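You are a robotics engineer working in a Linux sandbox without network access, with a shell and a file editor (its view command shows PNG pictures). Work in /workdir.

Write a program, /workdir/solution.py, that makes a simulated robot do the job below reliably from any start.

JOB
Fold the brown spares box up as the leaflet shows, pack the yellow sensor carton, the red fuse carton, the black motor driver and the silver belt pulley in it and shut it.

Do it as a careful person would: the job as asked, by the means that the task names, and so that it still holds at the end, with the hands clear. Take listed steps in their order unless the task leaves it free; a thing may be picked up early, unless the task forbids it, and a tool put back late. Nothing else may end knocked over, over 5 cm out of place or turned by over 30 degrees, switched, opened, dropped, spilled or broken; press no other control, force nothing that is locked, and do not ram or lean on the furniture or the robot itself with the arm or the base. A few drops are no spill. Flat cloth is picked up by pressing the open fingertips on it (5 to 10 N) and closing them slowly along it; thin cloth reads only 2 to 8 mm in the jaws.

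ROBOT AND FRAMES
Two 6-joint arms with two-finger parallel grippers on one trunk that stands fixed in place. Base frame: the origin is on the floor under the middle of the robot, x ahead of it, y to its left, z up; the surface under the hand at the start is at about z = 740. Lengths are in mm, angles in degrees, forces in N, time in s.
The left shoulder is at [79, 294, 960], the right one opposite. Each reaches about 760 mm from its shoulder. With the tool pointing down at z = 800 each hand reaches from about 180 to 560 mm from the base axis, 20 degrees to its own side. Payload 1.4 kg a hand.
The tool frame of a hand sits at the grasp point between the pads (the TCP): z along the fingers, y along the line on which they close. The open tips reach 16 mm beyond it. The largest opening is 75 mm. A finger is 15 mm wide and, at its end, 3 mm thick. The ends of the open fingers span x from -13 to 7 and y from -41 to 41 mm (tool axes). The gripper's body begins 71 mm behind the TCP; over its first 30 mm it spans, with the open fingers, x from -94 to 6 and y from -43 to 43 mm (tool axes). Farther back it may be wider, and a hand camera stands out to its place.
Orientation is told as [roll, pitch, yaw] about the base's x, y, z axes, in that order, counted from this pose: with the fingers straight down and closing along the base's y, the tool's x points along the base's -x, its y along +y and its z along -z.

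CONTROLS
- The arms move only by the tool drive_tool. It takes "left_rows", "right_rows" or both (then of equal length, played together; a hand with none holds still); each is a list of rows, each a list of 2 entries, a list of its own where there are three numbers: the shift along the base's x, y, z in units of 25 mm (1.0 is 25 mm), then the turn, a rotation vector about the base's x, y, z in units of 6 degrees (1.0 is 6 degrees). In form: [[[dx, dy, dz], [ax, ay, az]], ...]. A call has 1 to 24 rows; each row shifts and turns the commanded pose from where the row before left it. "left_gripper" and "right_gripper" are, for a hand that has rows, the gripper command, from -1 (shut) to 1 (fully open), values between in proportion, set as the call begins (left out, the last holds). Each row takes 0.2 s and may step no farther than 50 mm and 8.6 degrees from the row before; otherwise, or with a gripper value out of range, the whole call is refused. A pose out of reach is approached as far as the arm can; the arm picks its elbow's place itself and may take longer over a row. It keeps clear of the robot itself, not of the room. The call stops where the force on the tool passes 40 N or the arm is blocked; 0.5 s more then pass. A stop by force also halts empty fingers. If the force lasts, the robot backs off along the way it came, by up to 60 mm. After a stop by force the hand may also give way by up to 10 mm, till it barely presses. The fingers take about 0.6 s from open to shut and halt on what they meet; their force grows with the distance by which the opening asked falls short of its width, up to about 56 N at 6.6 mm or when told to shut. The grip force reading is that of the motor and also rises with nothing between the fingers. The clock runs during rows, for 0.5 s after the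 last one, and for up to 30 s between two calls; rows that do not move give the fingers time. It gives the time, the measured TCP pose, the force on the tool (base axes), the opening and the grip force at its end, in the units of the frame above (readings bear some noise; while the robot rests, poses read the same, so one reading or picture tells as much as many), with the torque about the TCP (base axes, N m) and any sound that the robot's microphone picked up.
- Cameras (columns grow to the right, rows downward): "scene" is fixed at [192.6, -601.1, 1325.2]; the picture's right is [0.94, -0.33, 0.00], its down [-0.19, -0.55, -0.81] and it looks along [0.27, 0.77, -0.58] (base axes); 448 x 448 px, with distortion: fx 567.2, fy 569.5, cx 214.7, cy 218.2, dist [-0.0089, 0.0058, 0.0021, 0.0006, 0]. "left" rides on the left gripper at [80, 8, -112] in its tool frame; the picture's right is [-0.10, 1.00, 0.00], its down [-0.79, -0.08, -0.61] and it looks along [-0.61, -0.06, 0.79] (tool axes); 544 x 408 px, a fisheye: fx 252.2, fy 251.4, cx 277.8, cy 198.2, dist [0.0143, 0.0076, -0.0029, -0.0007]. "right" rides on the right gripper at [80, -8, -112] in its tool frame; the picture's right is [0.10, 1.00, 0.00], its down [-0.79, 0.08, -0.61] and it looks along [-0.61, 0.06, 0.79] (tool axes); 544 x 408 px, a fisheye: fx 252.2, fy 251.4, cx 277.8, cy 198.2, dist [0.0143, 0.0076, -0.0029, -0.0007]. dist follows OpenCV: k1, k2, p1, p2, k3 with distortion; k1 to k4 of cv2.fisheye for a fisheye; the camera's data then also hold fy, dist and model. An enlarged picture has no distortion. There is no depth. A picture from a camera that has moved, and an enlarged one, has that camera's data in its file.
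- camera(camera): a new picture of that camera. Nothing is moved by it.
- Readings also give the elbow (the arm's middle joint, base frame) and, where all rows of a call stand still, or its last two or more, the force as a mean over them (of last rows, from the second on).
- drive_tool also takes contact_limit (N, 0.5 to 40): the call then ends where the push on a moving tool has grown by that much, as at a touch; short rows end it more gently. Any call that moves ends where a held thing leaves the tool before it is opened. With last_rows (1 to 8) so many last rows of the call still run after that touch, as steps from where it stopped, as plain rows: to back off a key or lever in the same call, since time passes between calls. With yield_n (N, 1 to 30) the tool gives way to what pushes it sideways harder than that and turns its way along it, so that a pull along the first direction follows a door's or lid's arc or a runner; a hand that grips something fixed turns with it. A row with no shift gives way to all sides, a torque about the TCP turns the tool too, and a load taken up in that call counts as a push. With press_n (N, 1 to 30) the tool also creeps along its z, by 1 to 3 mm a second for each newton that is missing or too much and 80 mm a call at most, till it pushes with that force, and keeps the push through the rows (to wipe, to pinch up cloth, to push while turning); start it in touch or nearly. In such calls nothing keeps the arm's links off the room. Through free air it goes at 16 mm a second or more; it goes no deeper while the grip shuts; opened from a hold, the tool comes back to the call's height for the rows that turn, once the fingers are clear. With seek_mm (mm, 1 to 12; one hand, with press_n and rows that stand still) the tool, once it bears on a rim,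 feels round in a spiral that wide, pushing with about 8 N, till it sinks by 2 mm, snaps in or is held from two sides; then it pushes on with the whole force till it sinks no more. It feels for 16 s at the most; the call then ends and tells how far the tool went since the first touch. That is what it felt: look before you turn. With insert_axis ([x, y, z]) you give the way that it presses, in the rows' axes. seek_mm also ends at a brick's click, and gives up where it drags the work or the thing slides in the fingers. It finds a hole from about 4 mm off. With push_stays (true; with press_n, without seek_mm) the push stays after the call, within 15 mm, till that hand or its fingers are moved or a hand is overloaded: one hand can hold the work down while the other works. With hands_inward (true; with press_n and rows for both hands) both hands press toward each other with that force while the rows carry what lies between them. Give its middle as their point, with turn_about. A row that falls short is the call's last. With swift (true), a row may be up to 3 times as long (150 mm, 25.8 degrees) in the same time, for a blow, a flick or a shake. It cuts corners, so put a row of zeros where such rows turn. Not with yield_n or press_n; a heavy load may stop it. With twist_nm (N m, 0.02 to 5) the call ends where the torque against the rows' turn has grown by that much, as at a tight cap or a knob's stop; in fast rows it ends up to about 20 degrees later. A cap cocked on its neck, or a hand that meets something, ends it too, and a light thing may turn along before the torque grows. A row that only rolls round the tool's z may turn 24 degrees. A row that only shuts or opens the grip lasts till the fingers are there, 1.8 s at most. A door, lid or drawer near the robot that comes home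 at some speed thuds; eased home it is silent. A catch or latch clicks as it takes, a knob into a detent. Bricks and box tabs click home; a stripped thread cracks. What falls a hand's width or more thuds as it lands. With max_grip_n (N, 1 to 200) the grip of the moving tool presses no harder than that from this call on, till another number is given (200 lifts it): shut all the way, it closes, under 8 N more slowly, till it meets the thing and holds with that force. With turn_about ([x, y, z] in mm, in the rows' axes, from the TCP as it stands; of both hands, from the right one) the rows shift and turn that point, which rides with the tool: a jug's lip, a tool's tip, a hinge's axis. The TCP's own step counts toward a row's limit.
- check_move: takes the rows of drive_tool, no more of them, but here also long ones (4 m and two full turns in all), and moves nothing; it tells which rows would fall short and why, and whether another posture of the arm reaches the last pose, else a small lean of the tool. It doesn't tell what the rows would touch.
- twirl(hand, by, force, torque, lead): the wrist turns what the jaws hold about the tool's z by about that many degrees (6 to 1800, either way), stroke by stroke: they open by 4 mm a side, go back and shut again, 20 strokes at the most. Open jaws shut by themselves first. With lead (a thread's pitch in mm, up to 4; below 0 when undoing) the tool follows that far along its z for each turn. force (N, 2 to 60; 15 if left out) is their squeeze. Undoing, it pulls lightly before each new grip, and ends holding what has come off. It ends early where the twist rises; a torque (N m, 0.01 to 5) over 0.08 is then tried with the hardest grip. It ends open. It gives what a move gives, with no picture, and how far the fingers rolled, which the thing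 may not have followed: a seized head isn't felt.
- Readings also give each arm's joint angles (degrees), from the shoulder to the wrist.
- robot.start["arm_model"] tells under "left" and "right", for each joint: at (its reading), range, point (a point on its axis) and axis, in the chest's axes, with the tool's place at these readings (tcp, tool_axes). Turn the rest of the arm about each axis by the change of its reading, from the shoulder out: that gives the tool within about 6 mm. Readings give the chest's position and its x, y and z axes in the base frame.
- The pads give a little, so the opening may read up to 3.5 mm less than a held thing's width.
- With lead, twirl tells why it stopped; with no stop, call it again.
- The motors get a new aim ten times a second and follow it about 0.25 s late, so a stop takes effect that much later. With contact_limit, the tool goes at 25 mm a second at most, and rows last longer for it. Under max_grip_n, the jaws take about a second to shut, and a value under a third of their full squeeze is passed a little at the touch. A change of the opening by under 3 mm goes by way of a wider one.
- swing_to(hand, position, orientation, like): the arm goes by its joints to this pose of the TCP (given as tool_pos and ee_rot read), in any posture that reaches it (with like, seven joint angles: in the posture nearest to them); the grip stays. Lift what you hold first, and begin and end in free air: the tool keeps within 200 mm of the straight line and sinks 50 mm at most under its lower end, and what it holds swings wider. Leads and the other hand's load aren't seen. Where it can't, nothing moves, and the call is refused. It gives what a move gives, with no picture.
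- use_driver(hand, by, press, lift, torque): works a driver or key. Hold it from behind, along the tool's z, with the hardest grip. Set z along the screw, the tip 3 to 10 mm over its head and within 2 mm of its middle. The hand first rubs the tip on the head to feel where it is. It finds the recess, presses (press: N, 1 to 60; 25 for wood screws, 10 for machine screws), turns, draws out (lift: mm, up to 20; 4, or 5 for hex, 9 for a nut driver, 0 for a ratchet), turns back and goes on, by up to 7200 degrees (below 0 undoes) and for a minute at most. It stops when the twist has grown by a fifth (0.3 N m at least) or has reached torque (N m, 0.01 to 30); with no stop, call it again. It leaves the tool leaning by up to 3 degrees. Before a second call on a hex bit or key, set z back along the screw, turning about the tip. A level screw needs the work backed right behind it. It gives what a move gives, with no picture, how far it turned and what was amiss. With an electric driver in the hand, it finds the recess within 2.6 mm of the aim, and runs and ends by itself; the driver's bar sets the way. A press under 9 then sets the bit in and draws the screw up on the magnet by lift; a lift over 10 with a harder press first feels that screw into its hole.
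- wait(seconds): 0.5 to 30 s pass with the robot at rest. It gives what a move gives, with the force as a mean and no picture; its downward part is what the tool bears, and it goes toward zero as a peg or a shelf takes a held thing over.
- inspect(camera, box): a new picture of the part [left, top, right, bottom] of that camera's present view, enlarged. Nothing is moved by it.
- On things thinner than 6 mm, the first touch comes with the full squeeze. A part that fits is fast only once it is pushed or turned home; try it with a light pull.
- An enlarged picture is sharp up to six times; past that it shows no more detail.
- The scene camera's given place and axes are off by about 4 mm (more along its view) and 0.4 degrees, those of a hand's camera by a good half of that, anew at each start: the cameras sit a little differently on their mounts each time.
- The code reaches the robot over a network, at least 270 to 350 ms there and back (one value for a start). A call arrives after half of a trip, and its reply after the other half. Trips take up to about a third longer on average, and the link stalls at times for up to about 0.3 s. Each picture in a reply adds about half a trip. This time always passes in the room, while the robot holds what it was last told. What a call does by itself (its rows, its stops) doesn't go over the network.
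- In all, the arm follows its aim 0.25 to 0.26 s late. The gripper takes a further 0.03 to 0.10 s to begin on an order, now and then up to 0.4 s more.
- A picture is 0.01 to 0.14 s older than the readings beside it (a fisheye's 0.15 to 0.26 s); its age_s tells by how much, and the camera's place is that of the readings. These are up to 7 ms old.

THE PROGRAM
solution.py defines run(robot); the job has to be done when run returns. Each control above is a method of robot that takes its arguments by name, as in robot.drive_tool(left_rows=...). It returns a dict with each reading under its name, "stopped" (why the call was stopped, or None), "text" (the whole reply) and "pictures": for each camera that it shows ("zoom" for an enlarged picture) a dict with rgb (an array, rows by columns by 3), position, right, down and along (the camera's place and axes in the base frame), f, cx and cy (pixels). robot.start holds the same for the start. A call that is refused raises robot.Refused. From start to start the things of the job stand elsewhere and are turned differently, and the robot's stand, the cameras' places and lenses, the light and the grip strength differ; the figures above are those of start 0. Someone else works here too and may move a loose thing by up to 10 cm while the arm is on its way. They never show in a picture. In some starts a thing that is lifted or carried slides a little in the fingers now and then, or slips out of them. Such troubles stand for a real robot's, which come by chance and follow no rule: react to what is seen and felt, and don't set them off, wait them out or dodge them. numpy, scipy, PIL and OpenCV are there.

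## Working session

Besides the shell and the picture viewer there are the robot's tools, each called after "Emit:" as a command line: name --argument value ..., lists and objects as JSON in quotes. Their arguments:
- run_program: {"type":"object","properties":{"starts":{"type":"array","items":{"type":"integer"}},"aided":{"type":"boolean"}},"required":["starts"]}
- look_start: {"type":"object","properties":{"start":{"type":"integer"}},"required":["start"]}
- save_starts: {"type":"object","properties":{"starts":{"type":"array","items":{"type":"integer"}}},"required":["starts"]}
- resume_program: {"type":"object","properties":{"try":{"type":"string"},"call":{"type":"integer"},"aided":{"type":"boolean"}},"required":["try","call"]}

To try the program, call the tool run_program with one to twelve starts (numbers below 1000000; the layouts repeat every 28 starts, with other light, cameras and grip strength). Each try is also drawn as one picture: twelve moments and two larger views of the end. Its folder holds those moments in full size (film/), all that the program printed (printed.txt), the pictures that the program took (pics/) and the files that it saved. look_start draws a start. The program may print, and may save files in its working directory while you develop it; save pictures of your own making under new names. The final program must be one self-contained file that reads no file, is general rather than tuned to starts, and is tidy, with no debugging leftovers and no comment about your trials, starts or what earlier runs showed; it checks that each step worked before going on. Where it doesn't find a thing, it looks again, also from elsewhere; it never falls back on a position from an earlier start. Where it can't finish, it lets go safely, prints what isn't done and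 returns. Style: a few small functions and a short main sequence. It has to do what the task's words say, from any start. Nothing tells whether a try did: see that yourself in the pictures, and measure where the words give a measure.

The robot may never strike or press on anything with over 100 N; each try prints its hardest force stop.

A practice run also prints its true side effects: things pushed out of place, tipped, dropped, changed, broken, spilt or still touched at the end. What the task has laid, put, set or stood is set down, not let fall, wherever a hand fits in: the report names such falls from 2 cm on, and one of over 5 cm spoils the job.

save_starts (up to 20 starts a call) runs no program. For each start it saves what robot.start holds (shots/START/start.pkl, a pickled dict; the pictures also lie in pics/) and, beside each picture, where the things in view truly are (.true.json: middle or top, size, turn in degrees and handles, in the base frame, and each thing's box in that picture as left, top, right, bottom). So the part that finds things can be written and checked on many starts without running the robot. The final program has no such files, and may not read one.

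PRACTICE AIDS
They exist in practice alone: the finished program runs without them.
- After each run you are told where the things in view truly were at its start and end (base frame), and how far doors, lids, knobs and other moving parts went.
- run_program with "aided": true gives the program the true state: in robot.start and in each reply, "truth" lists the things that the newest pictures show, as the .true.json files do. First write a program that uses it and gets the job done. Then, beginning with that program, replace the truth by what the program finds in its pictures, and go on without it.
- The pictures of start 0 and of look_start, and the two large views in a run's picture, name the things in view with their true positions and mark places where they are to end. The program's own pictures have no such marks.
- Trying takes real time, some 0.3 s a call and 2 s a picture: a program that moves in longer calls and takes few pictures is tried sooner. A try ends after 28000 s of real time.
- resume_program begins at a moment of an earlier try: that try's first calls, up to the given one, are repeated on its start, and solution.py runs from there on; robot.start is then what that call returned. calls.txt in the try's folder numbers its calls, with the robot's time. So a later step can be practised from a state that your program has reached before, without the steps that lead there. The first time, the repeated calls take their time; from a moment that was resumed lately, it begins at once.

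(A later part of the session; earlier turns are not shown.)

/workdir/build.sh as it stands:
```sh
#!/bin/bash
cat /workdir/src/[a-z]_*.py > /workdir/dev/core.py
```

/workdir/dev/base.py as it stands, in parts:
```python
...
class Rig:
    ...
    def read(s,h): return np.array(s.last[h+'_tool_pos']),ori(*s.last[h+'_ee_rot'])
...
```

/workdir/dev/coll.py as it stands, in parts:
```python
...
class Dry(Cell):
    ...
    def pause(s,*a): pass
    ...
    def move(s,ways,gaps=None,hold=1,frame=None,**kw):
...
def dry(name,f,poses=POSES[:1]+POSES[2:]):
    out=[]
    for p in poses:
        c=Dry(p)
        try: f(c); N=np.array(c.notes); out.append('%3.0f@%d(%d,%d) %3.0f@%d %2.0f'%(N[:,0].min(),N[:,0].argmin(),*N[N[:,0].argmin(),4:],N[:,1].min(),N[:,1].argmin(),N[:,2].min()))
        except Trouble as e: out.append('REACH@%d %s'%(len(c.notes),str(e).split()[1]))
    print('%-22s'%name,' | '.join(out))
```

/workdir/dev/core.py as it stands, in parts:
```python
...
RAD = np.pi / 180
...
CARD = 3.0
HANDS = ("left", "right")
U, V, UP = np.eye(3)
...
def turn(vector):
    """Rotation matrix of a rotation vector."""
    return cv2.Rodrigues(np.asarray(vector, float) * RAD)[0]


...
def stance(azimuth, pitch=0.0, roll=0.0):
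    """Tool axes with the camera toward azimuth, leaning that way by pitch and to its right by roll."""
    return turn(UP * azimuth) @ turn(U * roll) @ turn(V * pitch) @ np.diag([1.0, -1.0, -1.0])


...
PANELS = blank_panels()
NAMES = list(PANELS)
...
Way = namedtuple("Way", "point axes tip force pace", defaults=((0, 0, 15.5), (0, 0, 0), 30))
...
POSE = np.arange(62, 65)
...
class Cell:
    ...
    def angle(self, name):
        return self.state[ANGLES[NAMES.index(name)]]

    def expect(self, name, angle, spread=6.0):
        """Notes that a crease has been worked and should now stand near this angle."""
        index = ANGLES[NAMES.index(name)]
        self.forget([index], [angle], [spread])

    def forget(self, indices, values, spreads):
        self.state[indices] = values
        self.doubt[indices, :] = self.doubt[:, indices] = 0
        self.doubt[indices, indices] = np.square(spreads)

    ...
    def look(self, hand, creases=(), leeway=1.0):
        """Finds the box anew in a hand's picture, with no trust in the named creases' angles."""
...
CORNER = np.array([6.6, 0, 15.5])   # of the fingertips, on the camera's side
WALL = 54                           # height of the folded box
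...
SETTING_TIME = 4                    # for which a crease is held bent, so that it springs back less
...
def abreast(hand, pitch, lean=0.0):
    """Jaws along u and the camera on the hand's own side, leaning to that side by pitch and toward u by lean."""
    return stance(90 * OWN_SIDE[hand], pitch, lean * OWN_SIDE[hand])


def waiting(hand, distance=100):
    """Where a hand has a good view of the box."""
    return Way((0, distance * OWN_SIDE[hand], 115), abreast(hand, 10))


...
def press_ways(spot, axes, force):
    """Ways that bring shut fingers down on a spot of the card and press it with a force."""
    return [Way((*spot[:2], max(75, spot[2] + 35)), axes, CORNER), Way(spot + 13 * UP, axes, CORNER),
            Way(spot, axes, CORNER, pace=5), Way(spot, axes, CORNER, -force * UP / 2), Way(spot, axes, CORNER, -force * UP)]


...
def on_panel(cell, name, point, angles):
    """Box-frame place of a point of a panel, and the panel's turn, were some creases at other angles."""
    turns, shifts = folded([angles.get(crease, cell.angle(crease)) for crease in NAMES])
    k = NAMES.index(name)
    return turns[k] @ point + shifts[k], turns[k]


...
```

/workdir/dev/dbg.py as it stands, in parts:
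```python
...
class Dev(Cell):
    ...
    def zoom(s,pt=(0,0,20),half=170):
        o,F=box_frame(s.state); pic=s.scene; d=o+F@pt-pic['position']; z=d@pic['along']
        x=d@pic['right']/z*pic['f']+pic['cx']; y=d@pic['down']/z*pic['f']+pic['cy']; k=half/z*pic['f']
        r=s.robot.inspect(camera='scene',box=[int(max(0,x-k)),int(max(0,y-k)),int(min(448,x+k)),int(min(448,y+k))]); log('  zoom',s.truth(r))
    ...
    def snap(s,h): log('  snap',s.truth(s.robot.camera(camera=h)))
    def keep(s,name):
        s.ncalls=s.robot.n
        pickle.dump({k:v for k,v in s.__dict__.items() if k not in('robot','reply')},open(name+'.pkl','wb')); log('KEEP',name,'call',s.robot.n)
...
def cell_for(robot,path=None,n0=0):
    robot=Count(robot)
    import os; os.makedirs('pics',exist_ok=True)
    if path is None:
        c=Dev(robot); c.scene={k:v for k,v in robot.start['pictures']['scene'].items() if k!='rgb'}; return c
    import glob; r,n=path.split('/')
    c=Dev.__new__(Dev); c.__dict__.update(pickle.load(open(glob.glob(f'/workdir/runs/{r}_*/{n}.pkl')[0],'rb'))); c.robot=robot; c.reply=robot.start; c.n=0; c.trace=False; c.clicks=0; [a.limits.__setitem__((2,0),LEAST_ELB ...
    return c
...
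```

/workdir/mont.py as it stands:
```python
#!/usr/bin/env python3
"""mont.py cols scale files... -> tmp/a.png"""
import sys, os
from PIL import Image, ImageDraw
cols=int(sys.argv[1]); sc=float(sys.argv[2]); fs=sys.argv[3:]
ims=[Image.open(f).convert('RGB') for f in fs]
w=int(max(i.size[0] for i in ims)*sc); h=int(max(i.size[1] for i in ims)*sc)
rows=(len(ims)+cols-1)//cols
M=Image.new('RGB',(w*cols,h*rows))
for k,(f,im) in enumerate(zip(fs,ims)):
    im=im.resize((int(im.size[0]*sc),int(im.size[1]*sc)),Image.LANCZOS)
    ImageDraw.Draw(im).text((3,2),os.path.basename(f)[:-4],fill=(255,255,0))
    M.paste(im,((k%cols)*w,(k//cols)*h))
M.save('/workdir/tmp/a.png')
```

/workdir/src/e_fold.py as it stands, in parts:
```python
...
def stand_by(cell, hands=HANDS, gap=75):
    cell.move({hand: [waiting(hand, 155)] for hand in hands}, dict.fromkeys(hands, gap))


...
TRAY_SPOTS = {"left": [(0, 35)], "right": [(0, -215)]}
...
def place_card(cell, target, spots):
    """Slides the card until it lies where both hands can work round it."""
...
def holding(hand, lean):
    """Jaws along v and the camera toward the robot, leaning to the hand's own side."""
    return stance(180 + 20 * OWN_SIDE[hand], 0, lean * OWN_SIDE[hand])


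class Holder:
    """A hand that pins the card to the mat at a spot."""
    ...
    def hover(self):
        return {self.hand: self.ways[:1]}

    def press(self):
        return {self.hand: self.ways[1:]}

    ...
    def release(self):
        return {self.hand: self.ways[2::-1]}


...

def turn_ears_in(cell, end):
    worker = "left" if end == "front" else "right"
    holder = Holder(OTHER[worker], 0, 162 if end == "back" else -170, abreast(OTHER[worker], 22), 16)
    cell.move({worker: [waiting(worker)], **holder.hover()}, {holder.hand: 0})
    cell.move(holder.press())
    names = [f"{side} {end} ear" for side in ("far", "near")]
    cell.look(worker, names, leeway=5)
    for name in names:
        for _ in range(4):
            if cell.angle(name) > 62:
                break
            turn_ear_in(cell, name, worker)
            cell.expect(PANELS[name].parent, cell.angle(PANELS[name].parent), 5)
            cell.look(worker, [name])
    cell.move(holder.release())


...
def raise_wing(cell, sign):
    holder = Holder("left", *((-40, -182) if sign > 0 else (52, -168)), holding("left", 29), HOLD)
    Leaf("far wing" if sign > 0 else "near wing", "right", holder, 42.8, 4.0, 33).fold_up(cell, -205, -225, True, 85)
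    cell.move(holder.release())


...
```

```bash
cd /workdir && cp src/g_lid.py bak/g_lid_076.py && cat > src/g_lid.py <<'EOF'


# ---------------------------------------------------------------------------- the lid

def lid_angles(back, total, flap=0):
    return {"back wall": back, "lid": total - back, "flap": flap}


def lid_total(cell):
    """The angle by which the lid has turned, from 0 when flat to 180 when shut."""
    return cell.angle("back wall") + cell.angle("lid")


def lift_lid(cell, last=72, end_flap=35):
    """Holds the box by its front wall, and draws the lid up by its flap so that it stays off the mat."""
    hold, ways = Way((0, 73, 28), stance(180, 10), pace=15), []
    for total in np.linspace(lid_total(cell), last, 9):
        flap = np.interp(total, [0, last], [85, end_flap])
        point = on_panel(cell, "flap", (0, -288, CARD / 2), lid_angles(0.9 * total, total, flap))[0]
        force = turn(-U * total) @ (UP - np.interp(total, [5, 25], [0, 4]) * V) * min(total / 8, 1)
        ways.append(Way(point, stance(180, 10, total + flap - 90), force=force, pace=16))
    grips = {"left": hold, "right": ways[0]}
    cell.move({hand: [way._replace(point=way.point + 60 * UP, pace=30)] * 2 + [way] for hand, way in grips.items()}, {"left": 44, "right": 64})
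    cell.move({"left": [hold._replace(force=-5 * UP)]}, dict.fromkeys(HANDS, 0), hold=4)
    cell.move({"right": ways, "left": [hold._replace(force=2 * V - 5 * UP)]})
    cell.pause(SETTING_TIME)
    rest = ways[4]._replace(force=(0, 0, 0))
    cell.move({"right": [*ways[-2:4:-1], rest], "left": [hold]})
    cell.move({"right": [rest] * 3 + [rest._replace(point=rest.point + 55 * UP)],
               "left": [hold] * 3 + [hold._replace(point=hold.point + 60 * UP, pace=30), waiting("left", 130)]}, dict.fromkeys(HANDS, 60))


def cradle(cell, total, push=0.0):
    """The right hand's way: its upper finger turns the lid, and in the end its lower one backs the back wall."""
    lean = np.interp(total, [140, 158, 180], [46, 33, 12])
    back = np.interp(total, [lid_total(cell), 135], [cell.angle("back wall"), 90])
    corner = on_panel(cell, "lid", (0, -270, 0), lid_angles(back, total))[0]
    depth = np.interp(total, [65, 120, 160, 180], [45, 80, 80, 72])
    force = turn(-U * total) @ UP * np.interp(total, [60, 130], [0.8, 2]) + push * V
    return Way(corner + depth * turn(-U * max(total, 105 - lean)) @ V, stance(180, 5, -lean), CORNER + 39.5 * V, force, 14)


def fingertip(point, force=(0, 0, 0), pace=8):
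    """The left hand's way, with shut fingers that lean away from the front of the box."""
    return Way(point, stance(180, 5, 28), CORNER - 2.3 * V, force, pace)


def stop(push=0.0):
    return fingertip((0, 78.5, 42), -push * V)


def bring_lid_over(cell, last=158):
    totals = np.linspace(lid_total(cell), 125, 10)
    ways = [cradle(cell, total) for total in totals]
    behind = ways[0]._replace(point=ways[0].point - 55 * V, force=(0, 0, 0), pace=30)
    cell.move({"right": [behind._replace(point=behind.point + 80 * UP), behind],
               "left": [fingertip((0, 110, 80), pace=30), fingertip((0, 95, 42), pace=20), stop()]}, {"left": 0, "right": 75})
    cell.move({"right": ways, "left": [stop(0.5)]})
    cell.move({"right": [cradle(cell, 135, 2)], "left": [stop(2.5)]})
    cell.move({"right": [cradle(cell, 140, 3)], "left": [stop(3.5)]})
    cell.move({"right": [cradle(cell, total, 3) for total in np.linspace(146, last, 3)]})
    cell.move({"right": [cradle(cell, last)], "left": [stop(), fingertip((0, 125, 50), pace=20), fingertip((0, 125, 95), pace=20)]})


def tuck(cell, total, flap, push):
    point, axes = on_panel(cell, "flap", (0, -296, 0), lid_angles(89, total, flap))
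    return fingertip(point, push * axes[:, 2])


def tuck_flap(cell, total=158):
    first = cell.angle("flap")
    ways = [tuck(cell, total, flap, (flap - first) / 14) for flap in np.linspace(first, 110, 5)]
    push = (110 - first) / 14
    cell.move({"left": [ways[0]._replace(point=ways[0].point + 25 * V, pace=20), *ways[:1]]})
    cell.move({"left": ways, "right": [cradle(cell, total, part * push) for part in np.linspace(0, 1, 5)]})
    cell.move({"left": [tuck(cell, 170, 108, push)], "right": [cradle(cell, 170, push)]})
    cell.move({"left": [tuck(cell, 170, 95, 0), fingertip((0, 95, 75))], "right": [cradle(cell, 172)]})


def press_lid(cell):
    ways = press_ways(np.array([0, 48, WALL]), stance(180, 5, 15), 10)
    cell.move({"left": [ways[0]._replace(point=(0, 90, 105)), ways[0]._replace(point=(0, 48, 105)), ways[1]._replace(pace=6), *ways[2:]],
               "right": [cradle(cell, 172, 1)]})
    cell.pause(SETTING_TIME)
    away = cradle(cell, 172)
    cell.move({"right": [away._replace(point=away.point + 50 * UP - 30 * V, force=(0, 0, 0)), waiting("right", 155)]})
    cell.move({"left": [*ways[2::-1], waiting("left", 130)]})
EOF
./build.sh; cat > tmp/t7.py <<'EOF'
import sys; sys.path.insert(0,'dev')
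from coll import *
P=[(345,60,0),(330,70,-4),(380,50,4)]
def all_(c):
    for n in NAMES:
        if n not in('floor','back wall','lid'): c.expect(n,90)
    lift_lid(c); c.expect('back wall',28); c.expect('lid',3); c.expect('flap',60); bring_lid_over(c); tuck_flap(c); press_lid(c)
    print(np.array(c.notes)[:,:4].round().astype(int).T)
dry('lid',all_,P)
EOF
python3 tmp/t7.py
```

```text
[[160 244  82 111 173 249 148 120 109 103 117 131  83  76  92  53  84  90]
 [ 62  57  54  58  62  78  79  85  85  83  82  82  82  84  82  72  72  76]
 [ 41  56   8   9  26  32  40  51  52  55  51  55  55  52  52  50  39  40]
 [ 20   3  18   9  20  21  26   3   2   4   9   7   6   5   8  19  19  19]]
[[160 239  83 112 170 249 150 123 112 105 119 131  83  76  93  54  82  91]
 [ 29  29  29  49  52  36  40  63  62  61  59  59  59  66  63  64  65  68]
 [ 38  52   6   7  25  32  38  47  48  51  51  53  53  52  51  49  41  40]
 [ 20   3  18   9  20  21  26   3   2   4   9   7   6   5   8  19  19  19]]
[[160 247  82 112 174 250 147 117 106 100 114 131  82  75  92  53  80  87]
 [ 91  86  83  87  91 103 111 113 113 113 102 121 118 110 108 100 100 104]
 [ 40  59   8   9  25  30  40  47  47  52  56  57  60  59  56  47  34  39]
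 [ 21   3  18   9  20  21  26   3   2   4   9   7   6   5   8  19  19  19]]
lid                     53@15(9,9)  54@2  8 |  54@15(9,9)  29@0  6 |  53@15(9,9)  83@2  8
```

```bash
cd /workdir && cat > solution.py <<'EOF'
import sys; sys.path.insert(0,'/workdir/dev')
from dbg import *
def run(robot):
    c=cell_for(robot,'076/slid')
    lift_lid(c); c.move({'right':[Way((0,-260,200),abreast('right',10))]},{'right':75}); c.expect('lid',3,6); c.expect('flap',60,12); c.look('right',['back wall'],leeway=5); c.zoom((0,-100,60),220); c.keep('lifted')
    bring_lid_over(c); c.snap('left'); c.zoom((0,0,60),160); c.keep('over')
    tuck_flap(c); c.snap('left'); c.keep('tucked')
    press_lid(c); c.snap('left'); c.zoom((0,0,40),160); c.pause(10); c.snap('left')
EOF
```

```text
(no output)
```

Emit:
resume_program --try "076_start10" --call 251 --aided true

```text
start 10: the program crashed; ended at 654 s after 11 calls; force stops 1, the hardest at 40 N; side effects: none; picture: runs/077_start10/film.png
truly, at the start (base frame, mm): brown spares box middle [367.0, 24.0, 741.0], turned 157.0 degrees; yellow sensor carton middle [565.0, 170.0, 750.0], turned 21.0 degrees; brown spares box inside top [367.0, 22.0, 743.0], turned 157.0 degrees; red fuse carton middle [617.0, 71.0, 750.0], turned 158.0 degrees; black motor driver middle [631.0, -19.0, 749.0], turned -92.0 degrees; silver belt pulley middle [624.0, -140.0, 750.0], turned -59.0 degrees; yellow plug middle [303.0, -431.0, 746.0], turned -90.0 degrees; yellow plug middle [303.0, -471.0, 746.0], turned -90.0 degrees; yellow plug middle [303.0, -391.0, 746.0], turned -90.0 degrees; yellow plug middle [303.0, -511.0, 746.0], turned -90.0 degrees; brown spares box right front ear middle [307.0, 161.0, 741.0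], turned to -0.0 degrees (shut 90.0, open 0.0); brown spares box right side middle [267.0, 67.0, 741.0], turned to -0.0 degrees (shut 90.0, open 0.0); yellow lead middle [460.0, -432.0, 743.0]; yellow lead middle [460.0, -472.0, 743.0]; brown spares box front wall middle [408.0, 118.0, 741.0], turned to -0.0 degrees (shut 90.0, open 0.0); brown spares box wall top middle [419.0, 144.0, 741.0], turned to -0.0 degrees (shut 90.0, open 0.0)
truly, at the end (base frame, mm): brown spares box middle [343.0, 57.0, 742.0], turned 180.0 degrees; yellow sensor carton middle [582.0, 172.0, 750.0], turned 14.0 degrees; brown spares box inside top [343.0, 55.0, 743.0], turned 180.0 degrees; red fuse carton middle [617.0, 71.0, 750.0], turned 158.0 degrees; black motor driver middle [631.0, -19.0, 749.0], turned -92.0 degrees; silver belt pulley middle [624.0, -140.0, 750.0], turned -59.0 degrees; brown spares box wall top middle [343.0, 131.0, 793.0], turned to 88.4 degrees (shut 90.0, open 0.0); brown spares box front wall middle [343.0, 134.0, 767.0], turned to 89.4 degrees (shut 90.0, open 0.0); brown spares box inner wall middle [343.0, 127.0, 768.0], turned to 90.7 degrees (shut 90.0, open 0.0); brown spares box left front ear middle [398.0, 130.0, 767.0], turned to 89.6 degrees (shut 90.0, open 0.0); brown spares box right front ear middle [289.0, 131.0, 767.0], turned to 89.6 degrees (shut 90.0, open 0.0); brown spares box lid flap middle [342.0, -200.0, 829.0], turned to 54.0 degrees (shut 90.0, open 0.0); brown spares box left side middle [427.0, 57.0, 767.0], turned to 89.3 degrees (shut 90.0, open 0.0); brown spares box lid middle [342.0, -134.0, 775.0], turned to 27.8 degrees (shut 90.0, open 0.0); brown spares box right side middle [259.0, 57.0, 767.0], turned to 90.0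 degrees (shut 90.0, open 0.0); yellow plug middle [303.0, -391.0, 746.0], turned -90.0 degrees
truly, parts that move: brown spares box right front ear turns from 90 (shut) to 0 (open) degrees: -0 at the start, -0 to 91.8 on the way, 89.6 at the end; brown spares box right side turns from 90 (shut) to 0 (open) degrees: -0 at the start, -0 to 90.4 on the way, 90 at the end; brown spares box front wall turns from 90 (shut) to 0 (open) degrees: -0 at the start, -0 to 90.5 on the way, 89.4 at the end; brown spares box wall top turns from 90 (shut) to 0 (open) degrees: -0 at the start, -0 to 98.7 on the way, 88.4 at the end; brown spares box back wall turns from 90 (shut) to 0 (open) degrees: 0.1 at the start, -0.2 to 0.5 on the way, -0 at the end; brown spares box right back ear turns from 90 (shut) to 0 (open) degrees: 84.9 at the start, 83.9 to 84.9 on the way, 83.9 at the end; brown spares box left back ear turns from 90 (shut) to 0 (open) degrees: 77.9 at the start, 74.2 to 77.9 on the way, 74.3 at the end; brown spares box inner wall turns from 90 (shut) to 0 (open) degrees: 1.3 at the start, 1.3 to 113.1 on the way, 90.7 at the end
Traceback (most recent call last):
  File "solution.py", line 6, in run
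    bring_lid_over(c); c.snap('left'); c.zoom((0,0,60),160); c.keep('over')
    ~~~~~~~~~~~~~~^^^
  File "/workdir/dev/core.py", line 1064, in bring_lid_over
    cell.move({"right": ways, "left": [stop(0.5)]})
    ~~~~~~~~~^^^^^^^^^^^^^^^^^^^^^^^^^^^^^^^^^^^^^^
  File "/workdir/dev/dbg.py", line 32, in move
    try: Cell.move(s,ways,gaps,hold,frame,**kw)
         ~~~~~~~~~^^^^^^^^^^^^^^^^^^^^^^^^^^^^^
  File "/workdir/dev/core.py", line 499, in move
    paths, hold = self.drive(paths, gaps, hold, options), 0
                  ~~~~~~~~~~^^^^^^^^^^^^^^^^^^^^^^^^^^^^
  File "/workdir/dev/dbg.py", line 39, in drive
    r=Cell.drive(s,*a)
  File "/workdir/dev/core.py", line 525, in drive
    raise Trouble(stopped)
core.Trouble: stopped in row 6 (right hand): the force on the tool passed its limit at 40 N (the readings are from after the stop); the commanded pose is now the measured one
```

```bash
cd /workdir && ./lg
```

```text
/workdir/runs/077_start10
t622 l(0,73,28)e(-1,1,2) g44 r(0,-272,19)e(-1,0,1) g64 b-1032.0 (351,57,742,8,0) NG=13|t625 l(0,73,28)e(2,-1,1) g9 b1.1 (343,63,742,-1,0) F=85 FG=0|t629 r(0,-137,200)e(0,-1,1) g2.3 b0.9 l(0,73,28)e(1,-13,2) g9.5 b1.2 (343,48,753,0,8) WT=93 F=22 FS=89 L=65|t637 r(0,-233,130)e(1,-1,2) g2.3 l(0,73,28)e(1,-8,1) g8.9 (343,54,745,0,3) WT=89 F=53 IW=91 L=38|t642 r(0,-233,185)e(0,0,1) g61 l(0,130,115)e(-1,1,0) g60 (343,57,742,0,0) L=28|t646 r(0,-260,200)e(0,-1,1)| L1 r 272 (340,58,-1) BW=16 L=8 F=62| zoom|KEEP lifted call 260|t652 r(0,-288,33)e(-2,-1,22) l(0,78,42)e(-3,2,-1)|TROUBLE stopped in row 6 (right hand): the force on the tool passed its limit at 40 N (the readings are from after the stop); the commanded pose is now the measured one []|
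313_zoom 
```

```bash
cd /workdir && python3 - <<'EOF'
s=open('src/e_fold.py').read()
s=s.replace('''def turn_ears_in(cell, end):''','''def pinch_ear(cell, name):
    """Pushes a back ear on and pinches it flat against its side wall, so that it stays clear of the back wall."""
    sign = np.sign(PANELS[name].outline[0][0])

    def astride(u, v, height=32, pace=8):
        return Way((sign * u, v, height), abreast("right", 20), (-6, 0, 15.5), pace=pace)

    behind = -88 - 35 * max(np.cos(cell.angle(name) * RAD), 0)
    cell.move({"right": [astride(71, behind, 80, 30)] * 2 + [astride(71, behind, pace=14), astride(71, -46)]}, {"right": 44})
    cell.move({"right": [astride(82, -44, pace=4)]}, {"right": 0}, hold=3)
    cell.pause(SETTING_TIME)
    cell.move({"right": [astride(71, -46, pace=4), astride(71, -85), astride(71, -85, 80, 20), waiting("right")]}, {"right": 44})


def turn_ears_in(cell, end):''')
open('src/e_fold.py','w').write(s)
s=open('src/g_lid.py').read()
s=s.replace('''    return Way(corner + depth * turn(-U * max(total, 105 - lean)) @ V, stance(180, 5, -lean), CORNER + 39.5 * V, force, 14)''','''    point = corner + depth * turn(-U * max(total, 105 - lean)) @ V
    return Way(np.maximum(point, [0, -999, 80 * np.sin(lean * RAD) + 8]), stance(180, 5, -lean), CORNER + 39.5 * V, force, 14)''')
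open('src/g_lid.py','w').write(s)
EOF
./build.sh; cat > solution.py <<'EOF'
import sys; sys.path.insert(0,'/workdir/dev')
from dbg import *
def run(robot):
    c=cell_for(robot,'076/slid')
    c.expect('near wing',10,8); c.expect('far wing',0,3); c.forget(POSE,[351,57,8],[8,8,3])
    c.look('left',leeway=10); c.look('right',['near wing','far wing'],leeway=5)
    place_card(c,np.array([395,65,0]),TRAY_SPOTS)
    holder=Holder('left',0,20,holding('left',25),12)
    c.move({'right':[waiting('right')],**holder.hover()},{'left':0}); c.move(holder.press())
    names=['far back ear','near back ear']
    c.look('right',names,leeway=5)
    for n in names: pinch_ear(c,n); c.look('right',[n]); c.zoom((0,-60,30),120)
    c.move(holder.release())
    raise_wing(c,-1); raise_wing(c,1); stand_by(c); c.look('right')
    place_card(c,np.array([345,60,0]),TRAY_SPOTS); c.keep('slid')
    lift_lid(c); c.move({'right':[Way((0,-260,200),abreast('right',10))]},{'right':75}); c.expect('lid',3,6); c.expect('flap',60,12); c.look('right',['back wall'],leeway=5); c.zoom((0,-100,60),220); c.keep('lifted')
    bring_lid_over(c); c.snap('left'); c.zoom((0,0,60),160); c.keep('over')
    tuck_flap(c); c.snap('left'); c.keep('tucked')
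    press_lid(c); c.snap('left'); c.zoom((0,0,40),160); c.pause(10); c.snap('left')
EOF
```

```text
(no output)
```

Emit:
resume_program --try "076_start10" --call 251 --aided true

```text
start 10: the program ran to its end; ended at 894 s after 115 calls; force stops 0; side effects: spares box flap is still touched; picture: runs/078_start10/film.png
truly, at the start (base frame, mm): brown spares box middle [367.0, 24.0, 741.0], turned 157.0 degrees; yellow sensor carton middle [565.0, 170.0, 750.0], turned 21.0 degrees; brown spares box inside top [367.0, 22.0, 743.0], turned 157.0 degrees; red fuse carton middle [617.0, 71.0, 750.0], turned 158.0 degrees; black motor driver middle [631.0, -19.0, 749.0], turned -92.0 degrees; silver belt pulley middle [624.0, -140.0, 750.0], turned -59.0 degrees; yellow plug middle [303.0, -431.0, 746.0], turned -90.0 degrees; yellow plug middle [303.0, -471.0, 746.0], turned -90.0 degrees; yellow plug middle [303.0, -391.0, 746.0], turned -90.0 degrees; yellow plug middle [303.0, -511.0, 746.0], turned -90.0 degrees; brown spares box right front ear middle [307.0, 161.0, 741.0], turned to -0.0 degrees (shut 90.0, open 0.0); brown spares box right side middle [267.0, 67.0, 741.0], turned to -0.0 degrees (shut 90.0, open 0.0); yellow lead middle [460.0, -432.0, 743.0]; yellow lead middle [460.0, -472.0, 743.0]; brown spares box front wall middle [408.0, 118.0, 741.0], turned to -0.0 degrees (shut 90.0, open 0.0); brown spares box wall top middle [419.0, 144.0, 741.0], turned to -0.0 degrees (shut 90.0, open 0.0)
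truly, at the end (base frame, mm): brown spares box middle [357.0, 139.0, 741.0], turned -176.0 degrees; yellow sensor carton middle [582.0, 172.0, 750.0], turned 14.0 degrees; red fuse carton middle [617.0, 71.0, 750.0], turned 158.0 degrees; black motor driver middle [631.0, -19.0, 749.0], turned -92.0 degrees; silver belt pulley middle [624.0, -140.0, 750.0], turned -59.0 degrees; brown spares box lid flap middle [352.0, 209.0, 856.0], turned to -5.2 degrees (shut 90.0, open 0.0); brown spares box wall top middle [351.0, 212.0, 792.0], turned to 93.7 degrees (shut 90.0, open 0.0); brown spares box lid middle [358.0, 124.0, 819.0], turned to 72.7 degrees (shut 90.0, open 0.0); brown spares box inner wall middle [352.0, 208.0, 767.0], turned to 85.5 degrees (shut 90.0, open 0.0); brown spares box front wall middle [351.0, 215.0, 767.0], turned to 89.5 degrees (shut 90.0, open 0.0); brown spares box left lid wing middle [433.0, 140.0, 803.0], turned to 101.4 degrees (shut 90.0, open 0.0); brown spares box right lid wing middle [282.0, 129.0, 803.0], turned to 101.4 degrees (shut 90.0, open 0.0); brown spares box left side middle [441.0, 145.0, 767.0], turned to 89.9 degrees (shut 90.0, open 0.0); brown spares box right side middle [273.0, 133.0, 767.0], turned to 90.5 degrees (shut 90.0, open 0.0); brown spares box back wall middle [362.0, 60.0, 767.0], turned to 85.2 degrees (shut 90.0, open 0.0); brown spares box right back ear middle [307.0, 62.0, 767.0], turned to 89.5 degrees (shut 90.0, open 0.0)
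truly, parts that move: brown spares box right front ear turns from 90 (shut) to 0 (open) degrees: -0 at the start, -0 to -0 on the way, -0 at the end; brown spares box right side turns from 90 (shut) to 0 (open) degrees: -0 at the start, -0 to 90.8 on the way, 90.5 at the end; brown spares box front wall turns from 90 (shut) to 0 (open) degrees: -0 at the start, -0 to 90.5 on the way, 89.5 at the end; brown spares box wall top turns from 90 (shut) to 0 (open) degrees: -0 at the start, -0 to 93.8 on the way, 93.7 at the end; brown spares box right back ear turns from 90 (shut) to 0 (open) degrees: 83.9 at the start, 83.9 to 172.1 on the way, 89.5 at the end; brown spares box lid turns from 90 (shut) to 0 (open) degrees: 0 at the start, -0.6 to 95.8 on the way, 72.7 at the end; brown spares box inner wall turns from 90 (shut) to 0 (open) degrees: 89 at the start, 85.4 to 89.1 on the way, 85.5 at the end; brown spares box back wall turns from 90 (shut) to 0 (open) degrees: -0 at the start, -1.6 to 90.9 on the way, 85.2 at the end
```

```bash
cd /workdir && ./lg
```

```text
/workdir/runs/078_start10
 L1 l 135 (342,58,8) FG=0 NG=15| L2 r 214 (343,56,8)|t621 l(0,155,115)e(2,1,1) r(0,-155,115)e(-1,-1,1) (351,57,742,8,0) NG=13 FG=0|t624 l(338,91,3)e(-5,3,-4) b0.7 r(373,-157,3)e(-2,-1,-2) b0.8|t627 l(395,100,3)e(9,3,-3) b0.5 r(395,-150,3)e(10,5,-3) b0.5 (388,67,741,6,0)|t629 l(395,100,75)e(2,1,1) r(395,-150,75)e(2,1,-2) (385,66,741,6,0)|t631 l(0,155,115)e(-1,1,-1) r(0,-155,115)e(0,1,1)| L3 l 178 (377,65,7)| L4 r 219 (377,65,7)|t634 l(0,155,115)e(1,-1,0) r(0,-155,115)e(0,0,1)|t638 l(373,100,3)e(-5,2,-3) b0.7 r(401,-148,3)e(-4,-3,-3) b0.8|t640 l(395,100,3)e(-2,4,-3) b0.8 r(395,-150,3)e(-2,-1,-2) b0.9 (390,65,741,4,0)|t642 l(395,100,75)e(2,1,0) r(395,-150,75)e(0,-1,-1)|t644 l(0,155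,115)e(-1,2,0) r(0,-155,115)e(0,-1,1)| L5 l 163 (383,65,5)| L6 r 216 (383,65,4)|t647 l(0,155,115)e(-2,0,0) r(0,-155,115)e(-2,-1,1)|t651 l(380,100,3)e(-4,1,-4) b0.7 r(399,-150,3)e(-4,-1,-3) b0.8|t653 l(395,100,3)e(-5,5,-3) b0.8 r(395,-150,3)e(0,2,-2) b0.9 (395,65,741,3,0)|t656 l(395,100,75)e(4,0,-2) r(395,-150,75)e(0,0,-2)|t658 l(0,155,115)e(1,0,-1) r(0,-155,115)e(0,-2,2)| L7 l 166 (388,66,3)| L8 r 211 (388,65,3)|t663 r(0,-100,115)e(-1,0,3) l(0,20,75)e(-1,1,0)|t666 l(0,20,3)e(5,-3,7) b1.1 IW=86 WT=93| L9 r 163 (389,65,2) FBE=72 NBE=84|t671 r(71,-46,32)e(0,-2,2) g44 (396,67,747,3,4) FBE=128|t673 r(82,-44,32)e(1,-5,2) g4.8 FBE=172 FS=90|t682 r(0,-100,115)e(0,2,-5) g44 (397,69,745,3,3) FBE=102| L10 r 101 (390,68,2) FBE=120| zoom|t687 r(-71,-46,32)e(0,-3,0) g44 NBE=130|t689 r(-82,-44,32)e(2,-4,-1) g5.5 (399,72,742,4,1) NBE=172|t698 r(0,-100,115)e(1,2,2) g44 NBE=102| L11 r 169 (396,73,4) NBE=114| zoom|t702 l(0,20,75)e(6,1,1) (400,83,742,4,0)|t704 r(-139,-205,75)e(-1,-4,-1) l(52,-168,75)e(-2,-4,8)| L12 l 152 (393,77,4)|t708 l(52,-168,3)e(-8,-3,-1) b0.9| L13 r 340 (395,81,4)|t710|t713 r(-139,-225,0)e(-5,-2,0) g40 b0.9|[blocked]|t721 r(-77,-225,29)e(4,3,0) g40 b0.8 l(52,-168,3)e(-6,-5,0) b0.9 NG=106|t722 r(-63,-225,24)e(3,2,-1) g40 b0.8 NG=130|t725 r(-49,-225,5)e(3,5,1) g40 b0.9 l(52,-168,3)e(-8,-4,-2) b0.9 NG=172|t732 r(-66,-225,26)e(4,3,0) g40 NG=125|t734 r(-139,-225,75)e(5,-1,-1) g40 l(52,-168,3)e(-8,-4,-1) b0.9 NG=102| L14 r 252 (395,81,4) NG=109|t737 l(52,-168,75)e(-2,0,-3)|t740 r(139,-205,75)e(4,0,3) l(-40,-182,75)e(-7,4,-11)| L15 l 262 (393,81,4)|t744 l(-40,-182,3)e(-8,-1,-2) b0.9| L16 r 246 (395,82,4) NG=106|t746|t749 r(139,-205,0)e(2,-2,-4) b0.7|t751 r(122,-205,-4)e(3,0,2) b0.9 l(-40,-182,3)e(-10,0,-2) b0.9|t755 r(113,-205,24)e(7,0,-4) b1.0 FG=29|t757 r(139,-205,75)e(0,-2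,-11) l(-40,-182,3)e(-7,-1,-2) b0.9 FG=11| L17 r 189 (395,83,4) FG=9|t759|t762 r(139,-225,0)e(4,0,-4) g40 b0.7 FG=1|t768 r(76,-225,31)e(3,0,4) g40 b1.0 l(-40,-182,3)e(-10,-1,-2) b0.9 FG=91|t770 r(69,-225,28)e(2,0,5) g40 b1.0 FG=106|t771 r(62,-225,24)e(-8,0,-1) g40 b0.7 FG=138|t773 r(49,-225,5)e(-16,-2,0) g40 b0.9 l(-40,-182,3)e(-8,-1,-2) b0.9 FG=172|t780 r(66,-225,26)e(9,3,6) g40 FG=108|t782 r(139,-225,75)e(2,2,5) g40 l(-40,-182,3)e(-8,-1,-2) b0.9 FG=102| L18 r 248 (395,82,4) FG=99|t785 l(-40,-182,75)e(0,0,-1)|t789 l(0,155,115)e(-5,3,-5) r(0,-155,115)e(2,2,-2)| L19 r 194 (395,83,4) FG=102|t791 l(0,155,115)e(-5,3,-5) r(0,-155,115)e(1,-1,-3)|t795 l(392,118,3)e(-2,1,-4) b0.7 r(408,-131,3)e(1,-1,-3) b0.8|t797 l(345,95,3)e(-2,1,-3) b0.8 r(345,-155,3)e(-7,-4,-2) b0.8 (358,64,741,1,0)|t800 l(345,95,75)e(-3,2,-7) r(345,-155,75)e(2,2,-3)|t802 l(0,155,115)e(-1,3,-4) r(0,-155,115)e(2,-1,0)| L20 l 176 (352,65,1)| L21 r 203 (352,64,1)|KEEP slid call 335|t808 l(0,73,28)e(-3,2,-2) g44 r(0,-272,19)e(1,1,0) g64 b465.6|t810 l(0,73,28)e(-2,0,-3) g8.9 b0.7 (358,68,741,1,0) F=85|t815 r(0,-137,200)e(1,2,1) g2 b0.9 l(0,73,28)e(-1,0,-3) g9 b0.8 (358,67,743,1,1) F=36 L=9|t822 r(0,-233,130)e(3,-1,2) g2 l(0,73,28)e(-2,-5,-2) g8.9 (358,61,742,1,1) F=62 L=2|t827 r(0,-233,185)e(2,0,-1) g60 l(0,130,115)e(-1,2,-3) g60 BW=26|t831 r(0,-260,200)e(3,2,0)| L22 r 314 (354,61,1) BW=25 F=53| zoom|KEEP lifted call 344|t838 r(0,-283,66)e(1,0,-1) l(0,78,42)e(-1,1,-4)|t844 r(0,-47,104)e(-4,2,5) b1.2 l(0,78,42)e(1,2,-5) b1.5 (357,66,741,1,0) L=22 BW=91|t846 r(0,-33,98)e(-1,4,1) b0.3 l(0,78,42)e(2,2,-5) b1.0 (359,66,741,1,0) L=39|t848 r(0,-30,94)e(-1,5,2) b0.4 l(0,78,42)e(2,2,-5) b1.0 L=45|t849 r(0,-19,77)e(1,8,6) b0.3 (360,63,741,2,0) WT=91 L=62|t852 r(0,-19,77)e(2,6,5) b1.2 l(0,125,95)e(-1,3,-5)| snap| zoom|KEEP over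 call 353|t855 l(0,78,93)e(-3,3,-4) F=67|t857 l(0,57,80)e(-3,-4,-2) b0.7 r(0,-19,77)e(0,6,2) b0.5 F=116|t859 l(0,61,51)e(1,-6,2) b0.6 r(0,-11,65)e(2,13,9) b0.4 (362,71,741,1,0) F=124 L=73 BW=88|t862 l(0,95,75)e(-2,1,-5) r(0,-10,63)e(3,8,8) b1.6 F=81 L=77 FBE=93 NBE=94| snap|KEEP tucked call 358|t867 l(0,48,54)e(-6,4,-2) b0.8 r(0,-10,63)e(2,4,0) b0.4 (358,66,741,2,0) WT=94 F=-20 L=90|t876 r(0,-155,115)e(0,-1,-2) F=-69 L=96|t881 l(0,130,115)e(-3,0,-4) (357,138,741,4,0) F=-5 L=73 BW=85| snap| zoom| snap|
337_zoom 344_zoom 402_zoom 411_zoom 423_zoom 
```

```bash
cd /workdir && ls runs/078_start10/pics | grep png | tail -12 | tr '\n' ' '; cd runs/078_start10/pics; /workdir/mont.py 3 0.85 $(ls *.png | tail -8 | head -6)
```

```text
382_right.png 385_right.png 391_left.png 392_right.png 401_right.png 402_zoom.png 410_left.png 411_zoom.png 417_left.png 422_left.png 423_zoom.png 425_left.png 
```

View /workdir/tmp/a.png

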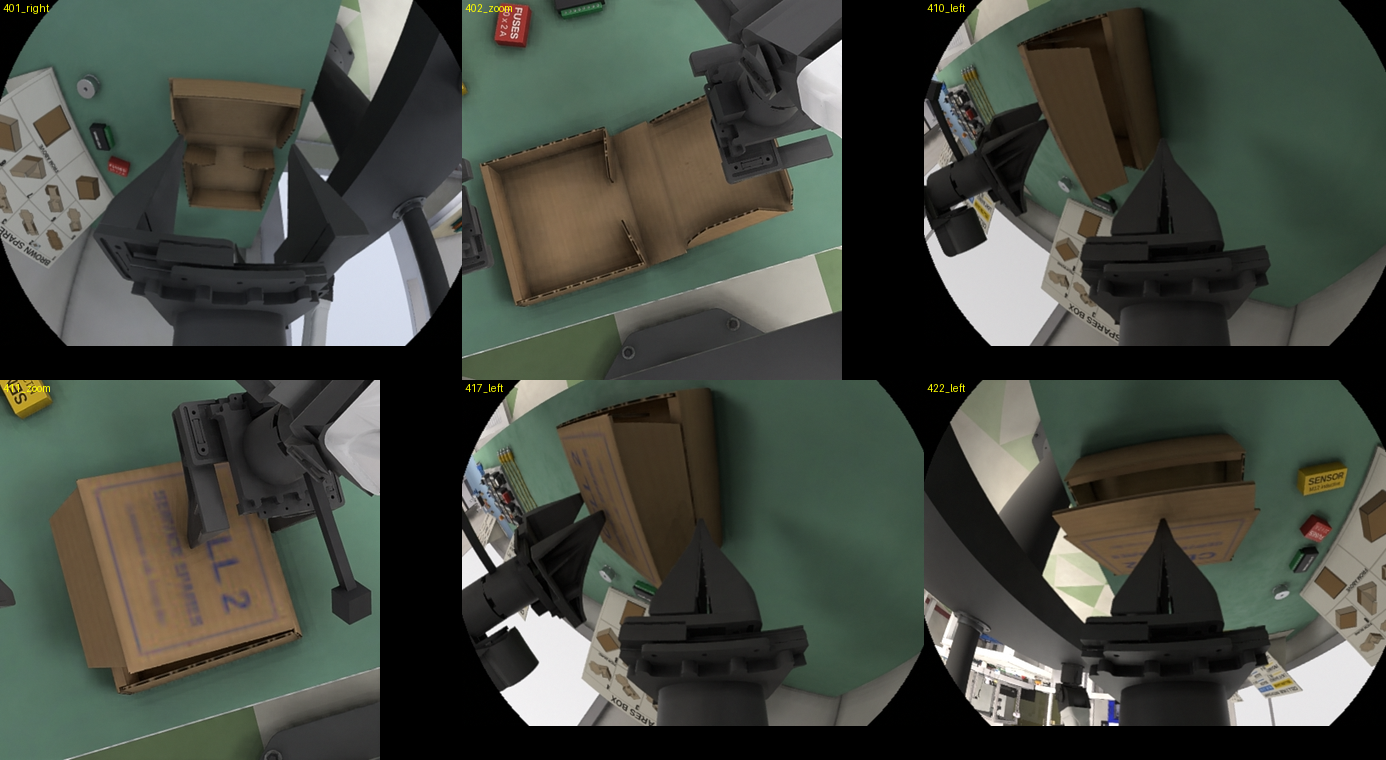

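```bash
cd /workdir && python3 - <<'EOF'
s=open('src/g_lid.py').read()
a=s.index('def tuck(cell'); 
s=s[:a]+'''def tuck(cell, total, flap, push):
    point, axes = on_panel(cell, "flap", (0, -292, 0), lid_angles(90, total, flap))
    return fingertip(point, push * axes[:, 2])


def tuck_flap(cell):
    """Takes the lid by a fingertip on its flap, bends the flap in and leads it down inside the front wall."""
    first, total = cell.angle("flap"), lid_total(cell)
    push = (125 - first) / 14
    landing = [tuck(cell, total - 9, first, 0), tuck(cell, total, first + 5, 0.5)]
    cell.move({"left": [landing[0]._replace(point=landing[0].point + 30 * V, pace=20), *landing]})
    cell.move({"left": [tuck(cell, 156, flap, push * part) for flap, part in zip(np.linspace(first + 20, 114, 4), (0.3, 0.55, 0.8, 1))],
               "right": [cradle(cell, 156, part * push) for part in (0.3, 0.55, 0.8, 1)]})
    cell.move({"left": [tuck(cell, 164, 114, push), tuck(cell, 172, 110, push)], "right": [cradle(cell, 164, push), cradle(cell, 174, push)]})
    cell.move({"left": [tuck(cell, 170, 90, 0), fingertip((0, 95, 75))], "right": [cradle(cell, 176, 1)]})


def press_lid(cell):
    ways = press_ways(np.array([0, 48, WALL]), stance(180, 5, 15), 6)
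    cell.move({"left": [ways[0]._replace(point=(0, 90, 105)), ways[0]._replace(point=(0, 48, 105)), ways[1]._replace(pace=6), *ways[2:]],
               "right": [cradle(cell, 176, 1)]})
    cell.pause(SETTING_TIME)
    away = cradle(cell, 172)
    cell.move({"right": [away._replace(point=away.point + 50 * UP - 30 * V, force=(0, 0, 0)), waiting("right", 155)]})
    cell.move({"left": [*ways[2::-1], waiting("left", 130)]})
'''
s=s.replace("depth = np.interp(total, [65, 120, 160, 180], [45, 80, 80, 72])","depth = np.interp(total, [65, 120, 160, 180], [45, 76, 74, 68])")
s=s.replace("def bring_lid_over(cell, last=158)","def bring_lid_over(cell, last=156)")
open('src/g_lid.py','w').write(s)
EOF
./build.sh; cat > solution.py <<'EOF'
import sys; sys.path.insert(0,'/workdir/dev')
from dbg import *
def run(robot):
    c=cell_for(robot,'078/slid')
    c.snap('left'); c.look('left',leeway=10); c.look('right',leeway=5); c.zoom((0,-100,30),220)
    lift_lid(c); c.move({'right':[Way((0,-260,200),abreast('right',10))]},{'right':75}); c.expect('lid',3,6); c.expect('flap',60,12); c.look('right',['back wall'],leeway=5); c.zoom((0,-100,60),220); c.keep('lifted')
    bring_lid_over(c); c.expect('back wall',90,1); c.expect('lid',63,5); c.expect('flap',c.angle('flap'),5); c.look('left',leeway=4); c.snap('left'); c.keep('over')
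    tuck_flap(c); c.snap('left'); c.keep('tucked')
    press_lid(c); c.snap('left'); c.zoom((0,0,40),160); c.pause(10); c.snap('left')
EOF
```

```text
(no output)
```

Emit:
resume_program --try "078_start10" --call 335 --aided true

```text
start 10: the program ran to its end; ended at 895 s after 35 calls; force stops 0; side effects: none; picture: runs/079_start10/film.png
truly, at the start (base frame, mm): brown spares box middle [367.0, 24.0, 741.0], turned 157.0 degrees; yellow sensor carton middle [565.0, 170.0, 750.0], turned 21.0 degrees; brown spares box inside top [367.0, 22.0, 743.0], turned 157.0 degrees; red fuse carton middle [617.0, 71.0, 750.0], turned 158.0 degrees; black motor driver middle [631.0, -19.0, 749.0], turned -92.0 degrees; silver belt pulley middle [624.0, -140.0, 750.0], turned -59.0 degrees; yellow plug middle [303.0, -431.0, 746.0], turned -90.0 degrees; yellow plug middle [303.0, -471.0, 746.0], turned -90.0 degrees; yellow plug middle [303.0, -391.0, 746.0], turned -90.0 degrees; yellow plug middle [303.0, -511.0, 746.0], turned -90.0 degrees; brown spares box right front ear middle [307.0, 161.0, 741.0], turned to -0.0 degrees (shut 90.0, open 0.0); brown spares box right side middle [267.0, 67.0, 741.0], turned to -0.0 degrees (shut 90.0, open 0.0); yellow lead middle [460.0, -432.0, 743.0]; yellow lead middle [460.0, -472.0, 743.0]; brown spares box front wall middle [408.0, 118.0, 741.0], turned to -0.0 degrees (shut 90.0, open 0.0); brown spares box wall top middle [419.0, 144.0, 741.0], turned to -0.0 degrees (shut 90.0, open 0.0)
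truly, at the end (base frame, mm): brown spares box middle [361.0, 72.0, 741.0], turned -179.0 degrees; yellow sensor carton middle [582.0, 172.0, 750.0], turned 14.0 degrees; red fuse carton middle [617.0, 71.0, 750.0], turned 158.0 degrees; black motor driver middle [631.0, -19.0, 749.0], turned -92.0 degrees; silver belt pulley middle [624.0, -140.0, 750.0], turned -59.0 degrees; brown spares box wall top middle [359.0, 145.0, 792.0], turned to 90.7 degrees (shut 90.0, open 0.0); brown spares box front wall middle [359.0, 148.0, 767.0], turned to 89.4 degrees (shut 90.0, open 0.0); brown spares box lid flap middle [359.0, 137.0, 771.0], turned to 87.8 degrees (shut 90.0, open 0.0); brown spares box inner wall middle [359.0, 141.0, 767.0], turned to 88.5 degrees (shut 90.0, open 0.0); brown spares box back wall middle [362.0, -6.0, 767.0], turned to 88.1 degrees (shut 90.0, open 0.0); brown spares box right back ear middle [307.0, 0.0, 767.0], turned to 95.1 degrees (shut 90.0, open 0.0); brown spares box lid middle [361.0, 65.0, 792.0], turned to 91.9 degrees (shut 90.0, open 0.0); brown spares box right lid wing middle [285.0, 67.0, 773.0], turned to 101.4 degrees (shut 90.0, open 0.0); brown spares box left lid wing middle [436.0, 70.0, 773.0], turned to 101.7 degrees (shut 90.0, open 0.0); brown spares box right side middle [277.0, 70.0, 767.0], turned to 90.4 degrees (shut 90.0, open 0.0); brown spares box left side middle [445.0, 73.0, 767.0], turned to 90.1 degrees (shut 90.0, open 0.0)
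truly, parts that move: brown spares box right front ear turns from 90 (shut) to 0 (open) degrees: -0 at the start, -0 to -0 on the way, -0 at the end; brown spares box right side turns from 90 (shut) to 0 (open) degrees: -0 at the start, -0 to 90.6 on the way, 90.4 at the end; brown spares box front wall turns from 90 (shut) to 0 (open) degrees: -0 at the start, -0 to 90.5 on the way, 89.4 at the end; brown spares box wall top turns from 90 (shut) to 0 (open) degrees: -0 at the start, -0 to 93.1 on the way, 90.7 at the end; brown spares box right back ear turns from 90 (shut) to 0 (open) degrees: 83.9 at the start, 83.9 to 172.1 on the way, 95.1 at the end; brown spares box lid turns from 90 (shut) to 0 (open) degrees: 0 at the start, -0.7 to 92.5 on the way, 91.9 at the end; brown spares box inner wall turns from 90 (shut) to 0 (open) degrees: 89 at the start, 86.3 to 89.1 on the way, 88.5 at the end; brown spares box back wall turns from 90 (shut) to 0 (open) degrees: -0 at the start, -1.7 to 90.9 on the way, 88.1 at the end
```

```bash
cd /workdir && ./lg
```

```text
/workdir/runs/079_start10
 snap| L1 l 170 (351,66,1)| L2 r 205 (352,64,1)| zoom|t810 l(0,73,28)e(-4,3,-4) g44 r(0,-272,19)e(1,1,0) g64 b735.8|t812 l(0,73,28)e(-3,1,-4) g9 b0.5 (359,68,741,1,0) F=85 IW=88|t816 r(0,-137,200)e(0,3,1) g2.2 b0.9 l(0,73,28)e(-2,1,-4) g9.1 b0.7 (359,67,743,1,1) F=36 L=9|t824 r(0,-233,130)e(3,-2,2) g2.2 l(0,73,28)e(-3,-5,-3) g9 (359,60,743,1,1) F=62 L=2|t829 r(0,-233,185)e(2,1,0) g60 l(0,130,115)e(-2,2,-5) g60 (359,61,741,1,0) WT=91 BW=26|t833 r(0,-260,200)e(2,2,-1)| L3 r 308 (355,60,0) BW=25 F=50| zoom|KEEP lifted call 348|t839 r(0,-283,66)e(2,0,-1) l(0,78,42)e(-2,2,-4)|t846 r(0,-45,108)e(-4,2,4) b1.1 l(0,78,42)e(1,2,-5) b1.6 (358,65,741,0,0) L=23 BW=91|t847 r(0,-30,101)e(-3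,4,2) b0.3 l(0,78,42)e(1,2,-6) b1.1 L=39|t848 r(0,-26,97)e(-2,5,1) b0.4 l(0,78,42)e(1,2,-6) b1.0 L=45|t850 r(0,-15,81)e(0,5,3) b0.4 (361,64,741,2,0) L=61|t852 r(0,-15,81)e(1,5,2) b0.9 l(0,125,95)e(-1,4,-5)| L4 l 255 (353,63,2) BW=89 L=63 F=56| snap|KEEP over call 357|t857 l(0,68,109)e(-3,1,-2) b-0.9|t859 l(0,55,88)e(-3,-4,0) b0.7 r(0,-15,81)e(-2,7,-1) b0.4 (360,68,741,1,0) F=128 L=63|t861 l(0,62,50)e(-1,-2,5) b0.8 r(0,-4,61)e(0,5,5) b0.8 (362,71,741,1,0) F=122 L=80 BW=87 FBE=98 NBE=98|t864 l(0,95,75)e(-2,0,-3) r(0,-3,59)e(1,6,4) b1.0 L=83 F=93| snap|KEEP tucked call 362|t869 l(0,48,54)e(-5,5,-10) b0.3 r(0,-3,59)e(2,3,-2) b0.4 F=88 BW=90 L=92 FBE=95 NBE=95|t878 r(0,-155,115)e(-1,-1,-2)|t883 l(0,130,115)e(-2,1,-3) BW=88| snap| zoom| snap|
397_zoom 407_zoom 428_zoom 
```

```bash
cd /workdir/runs/079_start10/pics; /workdir/mont.py 3 0.85 fit004.jpg $(ls *.png | tail -4)
```

```text
(no output)
```

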